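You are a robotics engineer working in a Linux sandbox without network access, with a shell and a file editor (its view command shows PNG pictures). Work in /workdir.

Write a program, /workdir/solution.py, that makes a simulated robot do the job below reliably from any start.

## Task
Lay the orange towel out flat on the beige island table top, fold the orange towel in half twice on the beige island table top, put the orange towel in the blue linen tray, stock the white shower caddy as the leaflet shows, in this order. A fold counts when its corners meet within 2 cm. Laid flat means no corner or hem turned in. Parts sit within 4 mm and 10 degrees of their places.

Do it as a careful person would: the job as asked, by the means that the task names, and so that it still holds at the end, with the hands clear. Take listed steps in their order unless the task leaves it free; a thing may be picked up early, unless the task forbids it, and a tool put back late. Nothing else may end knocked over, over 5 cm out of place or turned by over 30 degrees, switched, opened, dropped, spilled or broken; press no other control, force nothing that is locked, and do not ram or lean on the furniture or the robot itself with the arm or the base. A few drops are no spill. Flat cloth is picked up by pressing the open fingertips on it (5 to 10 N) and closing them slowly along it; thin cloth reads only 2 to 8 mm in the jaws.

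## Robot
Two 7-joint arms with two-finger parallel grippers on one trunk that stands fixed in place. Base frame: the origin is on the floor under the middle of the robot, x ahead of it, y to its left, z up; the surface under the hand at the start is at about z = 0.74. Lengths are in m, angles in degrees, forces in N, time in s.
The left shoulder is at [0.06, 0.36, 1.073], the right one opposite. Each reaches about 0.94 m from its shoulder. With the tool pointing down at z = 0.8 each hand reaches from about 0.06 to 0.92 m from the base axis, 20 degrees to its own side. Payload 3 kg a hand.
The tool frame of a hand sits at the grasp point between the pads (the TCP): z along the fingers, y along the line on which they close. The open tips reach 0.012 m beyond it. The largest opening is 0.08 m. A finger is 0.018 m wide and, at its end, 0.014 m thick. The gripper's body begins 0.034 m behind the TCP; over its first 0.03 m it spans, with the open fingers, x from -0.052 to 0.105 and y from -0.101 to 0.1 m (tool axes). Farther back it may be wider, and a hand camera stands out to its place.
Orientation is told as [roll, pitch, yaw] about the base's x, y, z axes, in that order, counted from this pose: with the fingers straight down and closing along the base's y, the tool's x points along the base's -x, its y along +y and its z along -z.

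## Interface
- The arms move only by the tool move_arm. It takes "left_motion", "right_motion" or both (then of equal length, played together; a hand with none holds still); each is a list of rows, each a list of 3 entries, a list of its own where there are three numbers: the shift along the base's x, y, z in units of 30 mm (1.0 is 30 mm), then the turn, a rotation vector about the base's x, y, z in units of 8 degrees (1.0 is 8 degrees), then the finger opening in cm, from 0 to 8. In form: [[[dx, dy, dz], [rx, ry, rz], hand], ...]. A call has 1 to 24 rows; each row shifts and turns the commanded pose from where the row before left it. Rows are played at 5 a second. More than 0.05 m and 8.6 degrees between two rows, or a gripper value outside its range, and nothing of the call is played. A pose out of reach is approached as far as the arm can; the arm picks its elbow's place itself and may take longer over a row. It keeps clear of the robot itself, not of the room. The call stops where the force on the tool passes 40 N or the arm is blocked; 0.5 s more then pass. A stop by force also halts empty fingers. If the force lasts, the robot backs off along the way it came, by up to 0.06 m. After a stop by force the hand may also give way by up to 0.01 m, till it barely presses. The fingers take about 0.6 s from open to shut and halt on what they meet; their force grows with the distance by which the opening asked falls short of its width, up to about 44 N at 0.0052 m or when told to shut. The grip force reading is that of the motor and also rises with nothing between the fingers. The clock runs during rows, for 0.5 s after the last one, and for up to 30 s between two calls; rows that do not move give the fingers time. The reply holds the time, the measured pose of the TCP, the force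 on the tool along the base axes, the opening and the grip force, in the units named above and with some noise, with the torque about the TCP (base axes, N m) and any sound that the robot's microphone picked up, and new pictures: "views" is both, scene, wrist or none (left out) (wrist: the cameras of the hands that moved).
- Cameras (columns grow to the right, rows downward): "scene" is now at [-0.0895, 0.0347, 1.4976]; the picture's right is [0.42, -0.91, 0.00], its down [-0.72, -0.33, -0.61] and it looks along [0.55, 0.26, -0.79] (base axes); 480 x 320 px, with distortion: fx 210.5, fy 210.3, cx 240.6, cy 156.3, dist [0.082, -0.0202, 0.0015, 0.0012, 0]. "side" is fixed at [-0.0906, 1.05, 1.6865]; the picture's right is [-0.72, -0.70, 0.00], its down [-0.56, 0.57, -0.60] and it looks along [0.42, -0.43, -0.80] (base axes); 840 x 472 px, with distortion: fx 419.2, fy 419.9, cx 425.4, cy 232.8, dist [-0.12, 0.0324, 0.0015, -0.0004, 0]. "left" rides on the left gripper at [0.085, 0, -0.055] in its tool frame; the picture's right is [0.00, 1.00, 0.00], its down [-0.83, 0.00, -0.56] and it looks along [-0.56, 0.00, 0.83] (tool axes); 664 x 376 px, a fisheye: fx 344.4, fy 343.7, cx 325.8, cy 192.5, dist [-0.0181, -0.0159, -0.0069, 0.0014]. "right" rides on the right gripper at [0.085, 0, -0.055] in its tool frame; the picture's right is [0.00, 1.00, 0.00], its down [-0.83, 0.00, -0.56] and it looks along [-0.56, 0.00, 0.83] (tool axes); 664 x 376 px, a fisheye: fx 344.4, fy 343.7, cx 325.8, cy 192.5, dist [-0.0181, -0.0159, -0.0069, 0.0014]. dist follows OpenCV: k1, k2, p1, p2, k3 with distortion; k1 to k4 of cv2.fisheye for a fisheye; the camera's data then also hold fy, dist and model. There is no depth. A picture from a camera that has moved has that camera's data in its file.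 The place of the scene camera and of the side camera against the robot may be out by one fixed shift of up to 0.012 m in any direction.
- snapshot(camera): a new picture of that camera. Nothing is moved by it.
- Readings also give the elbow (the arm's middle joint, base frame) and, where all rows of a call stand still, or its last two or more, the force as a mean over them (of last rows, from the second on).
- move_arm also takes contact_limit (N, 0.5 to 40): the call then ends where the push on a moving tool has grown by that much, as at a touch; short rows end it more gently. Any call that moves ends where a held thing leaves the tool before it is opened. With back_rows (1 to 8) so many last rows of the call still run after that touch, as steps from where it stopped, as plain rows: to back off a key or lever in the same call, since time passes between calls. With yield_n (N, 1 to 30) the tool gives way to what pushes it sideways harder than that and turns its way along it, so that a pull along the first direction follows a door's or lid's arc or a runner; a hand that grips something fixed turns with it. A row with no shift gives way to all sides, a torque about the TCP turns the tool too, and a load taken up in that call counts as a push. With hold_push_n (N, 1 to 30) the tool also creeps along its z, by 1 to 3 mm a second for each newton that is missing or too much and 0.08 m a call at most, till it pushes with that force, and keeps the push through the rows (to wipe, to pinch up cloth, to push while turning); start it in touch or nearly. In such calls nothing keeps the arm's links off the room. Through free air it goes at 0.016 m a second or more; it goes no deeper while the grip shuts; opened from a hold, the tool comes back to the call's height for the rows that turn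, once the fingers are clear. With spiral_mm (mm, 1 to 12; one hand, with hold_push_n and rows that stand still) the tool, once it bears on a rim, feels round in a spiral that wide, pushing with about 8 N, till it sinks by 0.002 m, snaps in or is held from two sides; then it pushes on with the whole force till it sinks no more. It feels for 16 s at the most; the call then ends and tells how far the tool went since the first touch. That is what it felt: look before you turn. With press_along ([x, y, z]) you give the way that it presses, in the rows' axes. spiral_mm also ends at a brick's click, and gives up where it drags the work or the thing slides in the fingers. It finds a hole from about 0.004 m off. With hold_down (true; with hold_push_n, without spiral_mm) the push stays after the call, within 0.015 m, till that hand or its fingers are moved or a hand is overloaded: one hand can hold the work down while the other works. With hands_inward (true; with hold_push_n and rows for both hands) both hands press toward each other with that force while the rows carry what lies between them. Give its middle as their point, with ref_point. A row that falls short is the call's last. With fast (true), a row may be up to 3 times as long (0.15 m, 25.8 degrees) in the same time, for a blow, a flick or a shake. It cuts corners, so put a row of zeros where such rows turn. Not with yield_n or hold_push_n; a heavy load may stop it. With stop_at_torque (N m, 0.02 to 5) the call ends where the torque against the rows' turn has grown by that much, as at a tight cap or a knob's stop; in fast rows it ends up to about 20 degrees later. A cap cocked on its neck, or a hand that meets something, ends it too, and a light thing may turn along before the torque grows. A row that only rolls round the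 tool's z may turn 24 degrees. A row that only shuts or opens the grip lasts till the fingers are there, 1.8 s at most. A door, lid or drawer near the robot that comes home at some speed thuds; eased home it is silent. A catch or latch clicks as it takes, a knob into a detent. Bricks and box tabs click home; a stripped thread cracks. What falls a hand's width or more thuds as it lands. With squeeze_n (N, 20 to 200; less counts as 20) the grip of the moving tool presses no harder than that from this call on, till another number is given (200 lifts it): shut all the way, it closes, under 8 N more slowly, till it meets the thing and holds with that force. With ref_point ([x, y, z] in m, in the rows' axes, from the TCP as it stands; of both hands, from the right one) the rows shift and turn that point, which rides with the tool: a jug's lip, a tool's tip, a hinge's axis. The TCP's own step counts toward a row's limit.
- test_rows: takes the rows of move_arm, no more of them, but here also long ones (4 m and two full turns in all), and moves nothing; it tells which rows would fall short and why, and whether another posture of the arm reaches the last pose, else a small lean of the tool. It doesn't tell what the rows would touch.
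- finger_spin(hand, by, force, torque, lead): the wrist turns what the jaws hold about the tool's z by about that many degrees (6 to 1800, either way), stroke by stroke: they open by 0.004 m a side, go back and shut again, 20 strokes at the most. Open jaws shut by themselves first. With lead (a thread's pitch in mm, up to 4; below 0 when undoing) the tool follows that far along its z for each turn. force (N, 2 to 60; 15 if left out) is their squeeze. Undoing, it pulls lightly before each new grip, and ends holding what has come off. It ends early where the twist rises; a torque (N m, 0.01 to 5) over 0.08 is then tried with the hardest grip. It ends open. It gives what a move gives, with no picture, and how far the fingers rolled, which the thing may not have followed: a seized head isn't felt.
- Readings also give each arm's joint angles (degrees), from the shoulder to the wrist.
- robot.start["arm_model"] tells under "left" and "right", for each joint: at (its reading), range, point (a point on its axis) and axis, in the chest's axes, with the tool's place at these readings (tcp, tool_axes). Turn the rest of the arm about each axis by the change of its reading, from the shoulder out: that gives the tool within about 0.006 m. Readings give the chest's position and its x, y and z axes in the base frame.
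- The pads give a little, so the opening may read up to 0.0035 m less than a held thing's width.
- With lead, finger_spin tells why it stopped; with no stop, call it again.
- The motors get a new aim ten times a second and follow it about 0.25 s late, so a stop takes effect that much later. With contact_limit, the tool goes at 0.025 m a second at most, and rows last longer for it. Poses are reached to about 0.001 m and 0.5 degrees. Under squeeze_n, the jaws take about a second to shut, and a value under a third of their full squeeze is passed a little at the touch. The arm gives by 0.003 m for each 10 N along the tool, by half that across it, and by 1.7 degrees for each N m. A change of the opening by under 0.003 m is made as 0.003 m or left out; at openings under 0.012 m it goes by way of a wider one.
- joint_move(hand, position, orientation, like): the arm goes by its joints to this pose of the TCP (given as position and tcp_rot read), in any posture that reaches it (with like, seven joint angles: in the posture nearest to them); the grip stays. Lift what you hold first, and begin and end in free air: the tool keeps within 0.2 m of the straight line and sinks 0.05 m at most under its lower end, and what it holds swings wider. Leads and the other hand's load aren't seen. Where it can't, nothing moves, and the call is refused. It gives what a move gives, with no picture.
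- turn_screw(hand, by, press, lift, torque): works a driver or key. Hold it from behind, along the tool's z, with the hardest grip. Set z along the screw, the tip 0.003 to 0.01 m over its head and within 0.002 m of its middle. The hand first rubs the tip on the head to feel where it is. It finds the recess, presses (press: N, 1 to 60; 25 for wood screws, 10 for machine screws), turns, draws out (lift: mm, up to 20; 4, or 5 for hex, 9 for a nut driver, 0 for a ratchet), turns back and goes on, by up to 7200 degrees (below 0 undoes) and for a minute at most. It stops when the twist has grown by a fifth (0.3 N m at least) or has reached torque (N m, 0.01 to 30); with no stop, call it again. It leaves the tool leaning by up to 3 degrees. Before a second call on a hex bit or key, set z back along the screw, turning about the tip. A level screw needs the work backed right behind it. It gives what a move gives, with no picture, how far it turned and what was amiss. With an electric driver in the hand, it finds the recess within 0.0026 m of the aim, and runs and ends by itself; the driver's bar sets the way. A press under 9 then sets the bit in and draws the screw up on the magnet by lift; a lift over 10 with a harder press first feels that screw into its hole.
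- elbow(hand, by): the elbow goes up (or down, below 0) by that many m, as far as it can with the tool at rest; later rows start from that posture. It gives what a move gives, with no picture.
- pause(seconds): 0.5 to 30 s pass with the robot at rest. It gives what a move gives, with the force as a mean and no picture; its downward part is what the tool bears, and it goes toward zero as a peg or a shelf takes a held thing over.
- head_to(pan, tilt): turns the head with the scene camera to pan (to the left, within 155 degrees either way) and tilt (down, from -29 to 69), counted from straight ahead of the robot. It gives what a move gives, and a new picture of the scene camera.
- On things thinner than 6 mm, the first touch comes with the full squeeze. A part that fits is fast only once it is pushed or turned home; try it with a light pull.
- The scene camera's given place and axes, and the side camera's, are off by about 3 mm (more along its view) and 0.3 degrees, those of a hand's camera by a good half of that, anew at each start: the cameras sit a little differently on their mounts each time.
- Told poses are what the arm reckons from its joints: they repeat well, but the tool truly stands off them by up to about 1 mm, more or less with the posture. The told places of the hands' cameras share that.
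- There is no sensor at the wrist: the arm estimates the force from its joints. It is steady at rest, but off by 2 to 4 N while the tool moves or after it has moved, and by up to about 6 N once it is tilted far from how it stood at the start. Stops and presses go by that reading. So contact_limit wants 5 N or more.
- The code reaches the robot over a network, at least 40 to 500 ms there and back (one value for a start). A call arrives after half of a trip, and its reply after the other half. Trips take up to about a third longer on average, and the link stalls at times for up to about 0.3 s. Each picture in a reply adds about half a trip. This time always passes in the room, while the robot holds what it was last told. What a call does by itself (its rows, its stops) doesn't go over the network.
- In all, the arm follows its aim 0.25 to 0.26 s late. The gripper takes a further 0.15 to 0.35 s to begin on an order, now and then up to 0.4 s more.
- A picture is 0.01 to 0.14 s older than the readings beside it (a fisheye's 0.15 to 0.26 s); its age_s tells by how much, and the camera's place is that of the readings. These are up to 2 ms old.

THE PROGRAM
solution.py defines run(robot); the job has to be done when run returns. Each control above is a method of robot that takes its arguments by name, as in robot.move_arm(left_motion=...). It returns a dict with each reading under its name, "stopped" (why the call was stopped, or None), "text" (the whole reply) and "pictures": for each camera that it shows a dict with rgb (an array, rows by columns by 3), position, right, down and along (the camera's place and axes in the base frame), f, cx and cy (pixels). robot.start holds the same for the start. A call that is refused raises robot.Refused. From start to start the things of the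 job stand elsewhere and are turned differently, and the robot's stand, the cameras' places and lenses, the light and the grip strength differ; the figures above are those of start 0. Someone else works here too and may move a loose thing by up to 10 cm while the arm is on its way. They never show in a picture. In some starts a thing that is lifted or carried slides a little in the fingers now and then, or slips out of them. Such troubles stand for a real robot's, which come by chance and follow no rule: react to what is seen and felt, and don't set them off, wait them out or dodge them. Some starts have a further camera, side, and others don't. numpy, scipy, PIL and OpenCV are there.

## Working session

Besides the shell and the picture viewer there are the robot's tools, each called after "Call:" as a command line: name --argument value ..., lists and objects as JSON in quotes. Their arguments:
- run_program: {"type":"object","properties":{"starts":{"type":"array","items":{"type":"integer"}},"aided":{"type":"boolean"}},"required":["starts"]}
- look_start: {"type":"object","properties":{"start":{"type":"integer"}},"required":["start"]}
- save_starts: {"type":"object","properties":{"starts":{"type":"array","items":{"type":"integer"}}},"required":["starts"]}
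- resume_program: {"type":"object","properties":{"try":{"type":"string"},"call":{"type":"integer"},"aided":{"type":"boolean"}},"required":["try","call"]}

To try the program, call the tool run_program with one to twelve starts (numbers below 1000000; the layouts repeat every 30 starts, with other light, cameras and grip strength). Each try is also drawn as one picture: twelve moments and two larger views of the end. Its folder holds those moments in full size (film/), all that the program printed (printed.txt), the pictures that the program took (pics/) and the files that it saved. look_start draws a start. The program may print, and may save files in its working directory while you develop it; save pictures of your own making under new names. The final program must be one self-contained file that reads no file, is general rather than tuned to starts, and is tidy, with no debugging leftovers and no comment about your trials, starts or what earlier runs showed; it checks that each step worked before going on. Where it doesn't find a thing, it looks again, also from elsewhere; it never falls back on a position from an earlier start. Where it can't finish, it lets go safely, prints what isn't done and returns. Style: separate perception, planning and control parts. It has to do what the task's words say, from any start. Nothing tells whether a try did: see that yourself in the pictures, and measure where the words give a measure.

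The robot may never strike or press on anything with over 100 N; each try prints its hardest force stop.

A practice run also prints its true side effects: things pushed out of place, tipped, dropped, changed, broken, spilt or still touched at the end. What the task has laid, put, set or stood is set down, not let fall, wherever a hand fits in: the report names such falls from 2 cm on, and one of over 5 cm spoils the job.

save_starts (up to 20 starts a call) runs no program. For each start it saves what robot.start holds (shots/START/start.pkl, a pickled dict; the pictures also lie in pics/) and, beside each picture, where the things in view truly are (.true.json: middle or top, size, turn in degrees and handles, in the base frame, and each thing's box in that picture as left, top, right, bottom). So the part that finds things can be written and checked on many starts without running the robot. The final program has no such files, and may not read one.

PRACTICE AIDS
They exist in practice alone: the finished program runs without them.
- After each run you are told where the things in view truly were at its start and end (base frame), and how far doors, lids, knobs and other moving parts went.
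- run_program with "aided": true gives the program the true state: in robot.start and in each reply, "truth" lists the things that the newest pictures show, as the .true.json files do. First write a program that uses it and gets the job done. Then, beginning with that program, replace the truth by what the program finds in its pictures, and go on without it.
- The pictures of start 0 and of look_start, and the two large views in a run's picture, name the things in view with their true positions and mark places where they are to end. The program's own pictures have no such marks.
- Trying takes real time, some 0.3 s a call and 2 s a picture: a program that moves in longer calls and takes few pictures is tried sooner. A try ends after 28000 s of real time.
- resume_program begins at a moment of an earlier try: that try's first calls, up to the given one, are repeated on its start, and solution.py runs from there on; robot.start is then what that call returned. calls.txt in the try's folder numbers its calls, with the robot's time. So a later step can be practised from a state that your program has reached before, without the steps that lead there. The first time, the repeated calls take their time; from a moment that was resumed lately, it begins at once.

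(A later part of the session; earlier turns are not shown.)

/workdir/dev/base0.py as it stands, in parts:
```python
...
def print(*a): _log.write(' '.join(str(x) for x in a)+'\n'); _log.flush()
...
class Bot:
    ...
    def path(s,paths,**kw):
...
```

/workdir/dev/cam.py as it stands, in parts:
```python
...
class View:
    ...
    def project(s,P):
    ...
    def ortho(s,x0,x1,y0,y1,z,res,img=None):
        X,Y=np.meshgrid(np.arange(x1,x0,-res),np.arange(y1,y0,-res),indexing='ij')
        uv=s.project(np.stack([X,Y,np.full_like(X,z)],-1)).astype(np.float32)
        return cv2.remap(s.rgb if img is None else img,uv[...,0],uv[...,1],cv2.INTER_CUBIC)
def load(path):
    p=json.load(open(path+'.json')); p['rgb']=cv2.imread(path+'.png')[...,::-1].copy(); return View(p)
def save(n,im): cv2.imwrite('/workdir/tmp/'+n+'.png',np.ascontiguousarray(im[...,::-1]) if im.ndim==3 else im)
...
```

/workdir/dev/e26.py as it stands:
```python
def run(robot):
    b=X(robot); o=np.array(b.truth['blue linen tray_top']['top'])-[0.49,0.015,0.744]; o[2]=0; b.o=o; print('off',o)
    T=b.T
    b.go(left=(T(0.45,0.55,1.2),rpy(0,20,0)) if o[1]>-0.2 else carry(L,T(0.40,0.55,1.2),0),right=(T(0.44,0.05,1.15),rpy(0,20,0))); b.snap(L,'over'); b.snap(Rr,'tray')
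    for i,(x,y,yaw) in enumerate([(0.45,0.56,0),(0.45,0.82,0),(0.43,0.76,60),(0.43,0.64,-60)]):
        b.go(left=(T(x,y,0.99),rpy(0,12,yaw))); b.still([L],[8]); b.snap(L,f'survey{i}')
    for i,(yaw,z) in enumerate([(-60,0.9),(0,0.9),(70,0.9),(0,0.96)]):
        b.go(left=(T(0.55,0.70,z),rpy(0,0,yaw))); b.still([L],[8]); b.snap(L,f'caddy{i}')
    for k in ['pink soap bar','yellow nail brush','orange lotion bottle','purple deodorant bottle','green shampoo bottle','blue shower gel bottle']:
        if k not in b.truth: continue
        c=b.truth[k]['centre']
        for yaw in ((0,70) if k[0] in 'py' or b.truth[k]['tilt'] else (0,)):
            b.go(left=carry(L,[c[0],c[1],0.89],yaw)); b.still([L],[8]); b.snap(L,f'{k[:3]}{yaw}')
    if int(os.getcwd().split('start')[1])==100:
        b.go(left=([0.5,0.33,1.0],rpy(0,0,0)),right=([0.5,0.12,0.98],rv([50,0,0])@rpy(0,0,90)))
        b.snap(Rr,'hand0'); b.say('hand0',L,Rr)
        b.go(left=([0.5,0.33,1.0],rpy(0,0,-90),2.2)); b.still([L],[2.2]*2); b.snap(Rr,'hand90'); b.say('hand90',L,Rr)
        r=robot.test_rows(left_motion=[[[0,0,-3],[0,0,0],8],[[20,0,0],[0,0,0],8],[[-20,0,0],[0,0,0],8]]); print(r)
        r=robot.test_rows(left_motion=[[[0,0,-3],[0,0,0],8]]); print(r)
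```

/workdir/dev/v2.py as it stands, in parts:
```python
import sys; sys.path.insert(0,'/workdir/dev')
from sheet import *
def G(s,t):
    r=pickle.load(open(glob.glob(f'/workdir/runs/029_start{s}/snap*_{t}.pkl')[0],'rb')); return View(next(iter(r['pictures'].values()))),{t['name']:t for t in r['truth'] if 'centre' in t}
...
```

View /workdir/tmp/a.png

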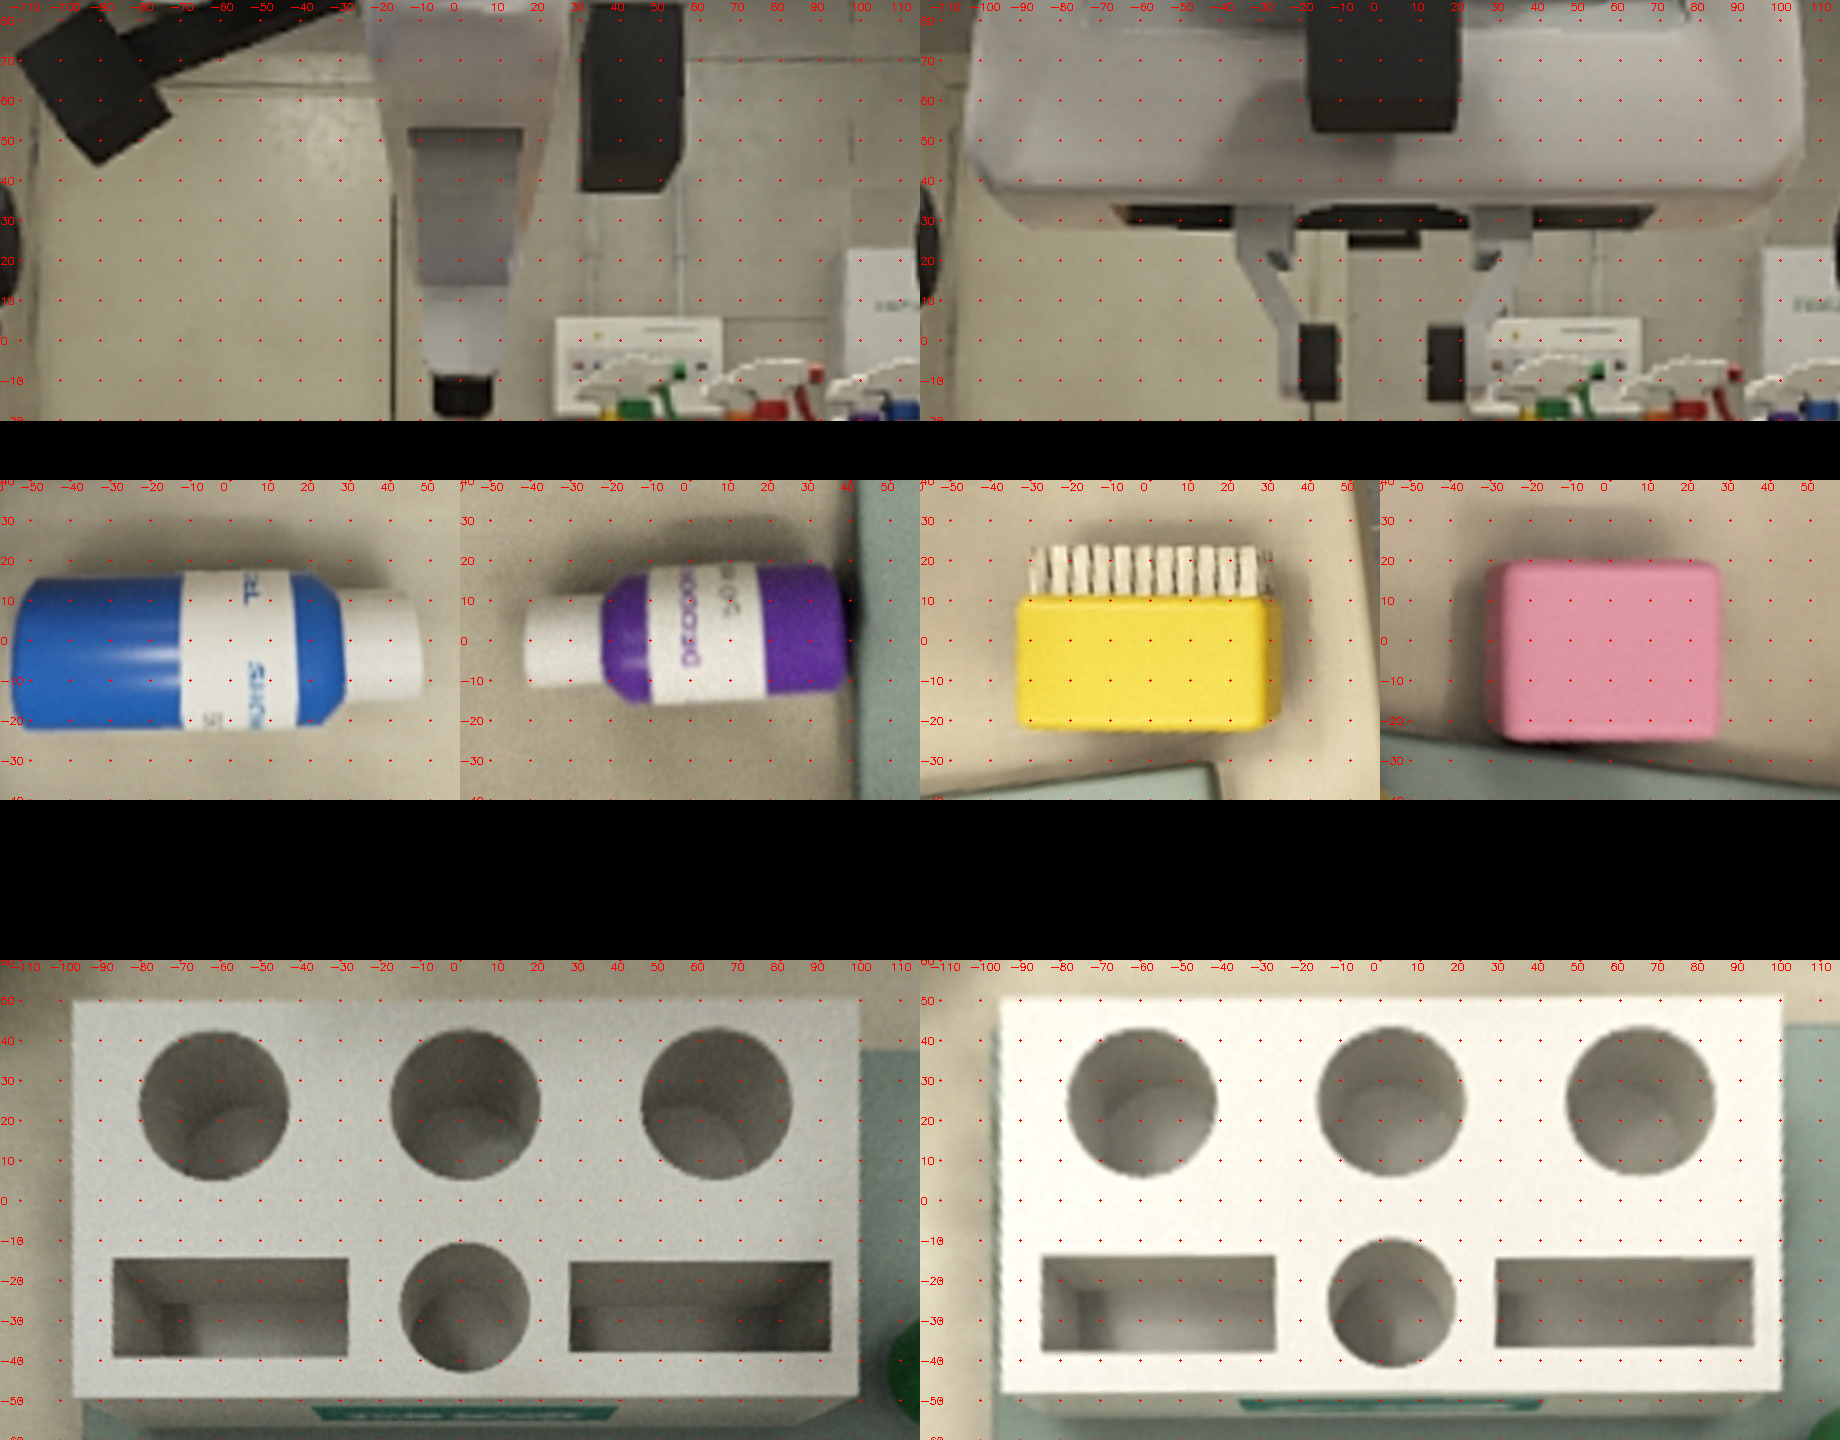

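```bash
cd /workdir; cat > dev/v3.py <<'E'
import sys; sys.path.insert(0,'/workdir/dev')
from v2 import *
from scipy.spatial.transform import Rotation as Rot
starts=[100,30,35,38,48,49,52,53,56,57,58,42]
def patch(v,p,r=2):
    u=v.project(np.array(p)); x,y=int(round(u[0])),int(round(u[1]))
    if not(r<x<664-r and r<y<376-r): return None
    return np.median(v.rgb[y-r:y+r+1,x-r:x+r+1].reshape(-1,3),0)
canvas=np.full((900,1400,3),255,np.uint8)
for s in starts:
    v,T=G(s,'over'); o=np.array(T['blue linen tray']['centre'])-[0.49,0.015,0.757]
    out=[]
    for tag in ['over','tray','survey0','survey1','caddy1','pin0']:
        v,T2=G(s,tag); T.update(T2)
        im=v.ortho(0.30+o[0],0.75+o[0],-0.1+o[1],1.0+o[1],0.74,0.005).reshape(-1,3).astype(float); im=im[im.max(1)>60]
        sat=1-im.min(1)/im.max(1); k=(sat<0.45)&(im[:,0]>im[:,2]); im=im[k]; im=im[im[:,1]>np.percentile(im[:,1],30)]; t=np.median(im,0); out.append(t.astype(int).tolist())
        px=cv2.blur(v.rgb,(3,3))[130::3,::3].reshape(-1,3).astype(float)+3; px=px[px.max(1)>50]
        l=np.log(px/(t+3)); a=l[:,0]-l[:,1]; b=l[:,2]-l[:,1]
        X=np.clip(700+a*330,0,1399).astype(int); Y=np.clip(420-b*200,0,899).astype(int); canvas[Y,X]=px-3
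    print(s,out)
for a in np.arange(-2,2.1,0.5):
    cv2.putText(canvas,str(a),(int(700+a*330),890),0,0.4,(0,0,0)); cv2.putText(canvas,str(a),(0,int(420-a*200)),0,0.4,(0,0,0))
    for b in np.arange(-2,2.1,0.5): cv2.drawMarker(canvas,(int(700+a*330),int(420-b*200)),(0,0,0),0,6)
save('a',canvas)
E
python dev/v3.py
```

```text
100 [[178, 170, 145], [197, 185, 155], [187, 178, 152], [172, 164, 140], [159, 151, 129], [180, 170, 146]]
30 [[204, 194, 167], [194, 185, 158], [210, 199, 172], [197, 187, 162], [186, 176, 151], [204, 192, 165]]
35 [[217, 211, 189], [210, 206, 185], [204, 199, 176], [209, 203, 182], [213, 208, 184], [210, 198, 178]]
38 [[189, 170, 140], [196, 176, 146], [205, 185, 151], [194, 175, 144], [186, 168, 137], [197, 175, 144]]
48 [[189, 178, 151], [208, 191, 159], [200, 189, 159], [184, 173, 147], [180, 170, 144], [211, 197, 168]]
49 [[232, 213, 183], [248, 231, 194], [216, 198, 168], [212, 193, 165], [197, 180, 153], [217, 197, 168]]
52 [[205, 191, 167], [189, 178, 155], [209, 194, 169], [221, 206, 180], [205, 191, 166], [190, 174, 153]]
53 [[198, 180, 152], [191, 180, 153], [183, 165, 139], [176, 159, 135], [181, 163, 137], [199, 180, 153]]
56 [[243, 229, 197], [228, 210, 179], [253, 237, 202], [235, 221, 188], [235, 221, 188], [232, 217, 185]]
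57 [[207, 191, 162], [188, 177, 153], [199, 184, 157], [189, 175, 149], [199, 184, 159], [196, 183, 156]]
58 [[185, 173, 147], [166, 168, 148], [185, 173, 146], [193, 181, 153], [173, 162, 137], [177, 166, 140]]
42 [[214, 209, 181], [200, 192, 167], [209, 203, 175], [232, 226, 195], [215, 209, 179], [201, 192, 166]]
```

View /workdir/tmp/a.png

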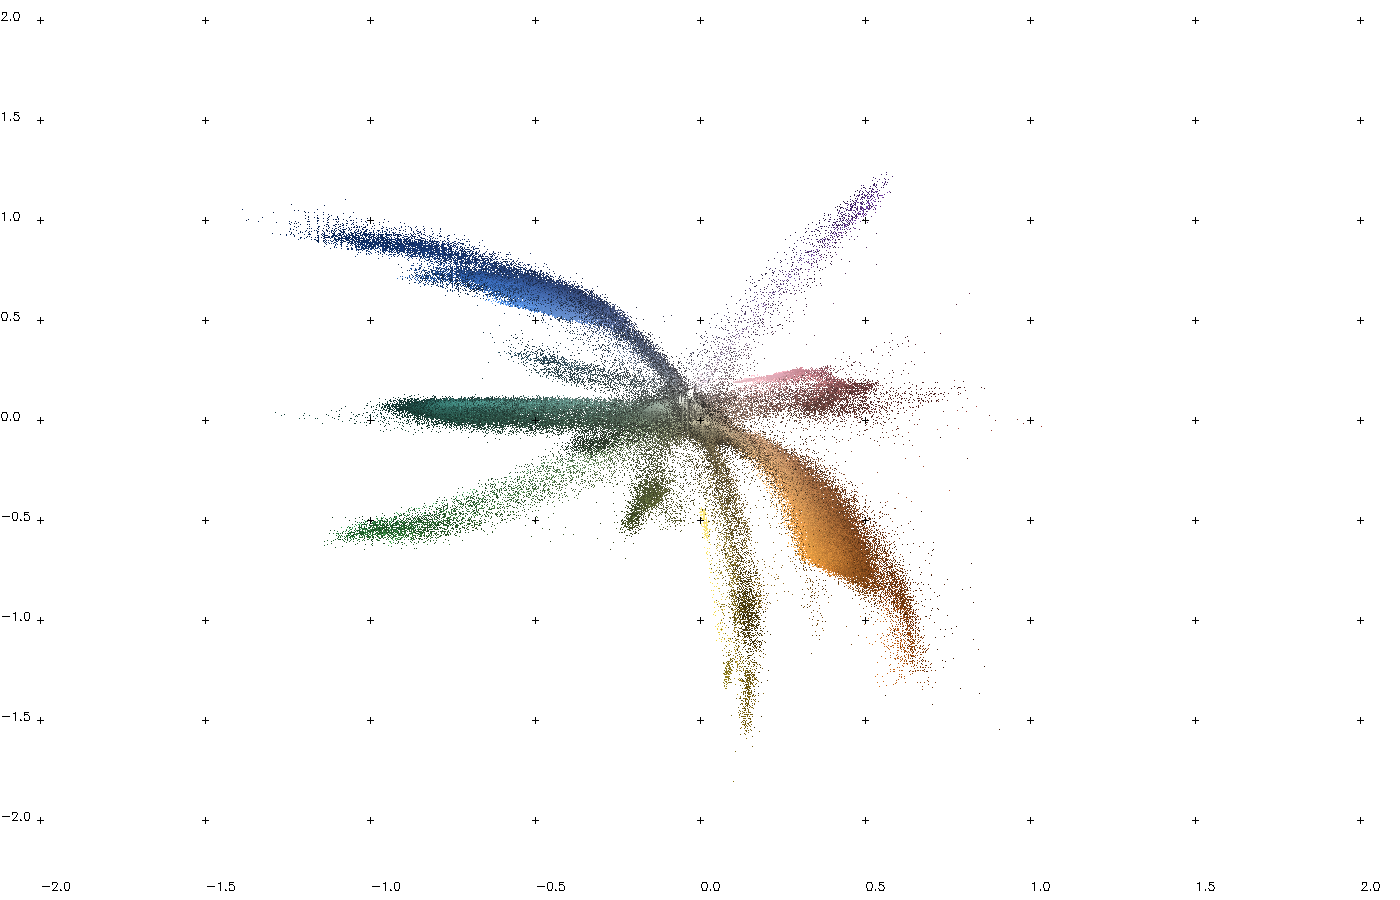

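```bash
cd /workdir; ls runs/029_start30/pics | head -8; cat runs/029_start30/pics/$(ls runs/029_start30/pics | grep -v true | grep json | sed -n 6p); echo; python - <<'E'
import pickle,json
st=pickle.load(open('shots/0/start.pkl','rb'))
print([k for k in st]); print(json.dumps(st['arm_model']['left'])[:1800]); print({k:v for k,v in st['pictures']['left'].items() if k!='rgb'})
for s in (7,22,21,13):
    st=pickle.load(open(f'shots/{s}/start.pkl','rb')); print(s,st['left_position'],st['right_position'],st['head pan, tilt'])
import glob
r=pickle.load(open(glob.glob('runs/029_start30/snap*caddy1.pkl')[0],'rb')); print([k for k in r])
E
```

```text
000_left.json
000_left.png
000_right.json
000_right.png
000_scene.json
000_scene.png
000_side.json
000_side.png
{"position": [0.3793, 0.0505, 1.2312], "right": [-0.0029, 1.0, 0.002], "down": [0.9696, 0.0024, 0.2448], "along": [0.2447, 0.0027, -0.9696], "f": 344.4, "cx": 325.8, "cy": 192.5, "fy": 343.7, "dist": [-0.0181, -0.0159, -0.0069, 0.0014], "model": "fisheye", "age_s": 0.211}
['stopped', 'text', 'time', 'left_position', 'left_tcp_rot', 'left_ft_force', 'left_wrist_torque', 'left_opening', 'left_gripper_force', 'left_joint angles', 'left_elbow', 'right_position', 'right_tcp_rot', 'right_ft_force', 'right_wrist_torque', 'right_opening', 'right_gripper_force', 'right_joint angles', 'right_elbow', 'chest position', 'chest axes', 'head pan, tilt', 'pictures', 'arm_model']
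{"at": [-13.04, -33.51, 2.32, 158.66, 1.46, 54.76, -12.08], "range": [[-164.0, 164.0], [-99.0, 99.0], [-164.0, 164.0], [6.0, 174.0], [-164.0, 164.0], [-33.0, 179.0], [-209.0, 119.0]], "point": [[0.06, 0.36, 0.0], [0.06, 0.36, 0.0], [-0.1099, 0.3206, 0.2635], [-0.0422, 0.3329, 0.309], [0.3117, 0.4059, 0.1552], [0.3117, 0.4059, 0.1552], [0.3979, 0.4243, 0.0484]], "axis": [[0.0, 0.0, -1.0], [-0.2257, 0.9742, 0.0], [0.5378, 0.1246, -0.8338], [-0.1926, 0.981, 0.0223], [-0.7996, -0.1701, 0.5759], [-0.2071, 0.9783, 0.0014], [-0.0009, -0.0017, 1.0]], "slides": [false, false, false, false, false, false, false], "tcp": [0.398, 0.4245, -0.0516], "tool_axes": [[-1.0, 0.0022, -0.0009], [0.0022, 1.0, 0.0017], [0.0009, 0.0017, -1.0]]}
{'position': array([0.3125, 0.4239, 1.0768]), 'right': array([1.2e-03, 1.0e+00, 9.0e-04]), 'down': array([ 0.8272, -0.0015,  0.5619]), 'along': array([ 0.5619,  0.    , -0.8272]), 'f': 344.4, 'cx': 325.8, 'cy': 192.5, 'fy': 343.7, 'dist': array([-0.0181, -0.0159, -0.0069,  0.0014]), 'model': 'fisheye', 'age_s': 0.234}
7 [0.4525, 0.3638, 1.1033] [0.5943, -0.1479, 1.092] [2.9, 45.8]
22 [0.4582, 0.2587, 1.0024] [0.6091, -0.135, 1.016] [2.8, 47.5]
21 [0.4698, 0.5006, 1.0391] [0.6036, 0.0153, 1.0036] [22.4, 52.0]
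13 [0.4052, 0.5358, 1.0149] [0.4077, 0.0477, 1.1014] [25.2, 51.0]
['stopped', 'text', 'taken', 'truth', 'pictures']
```

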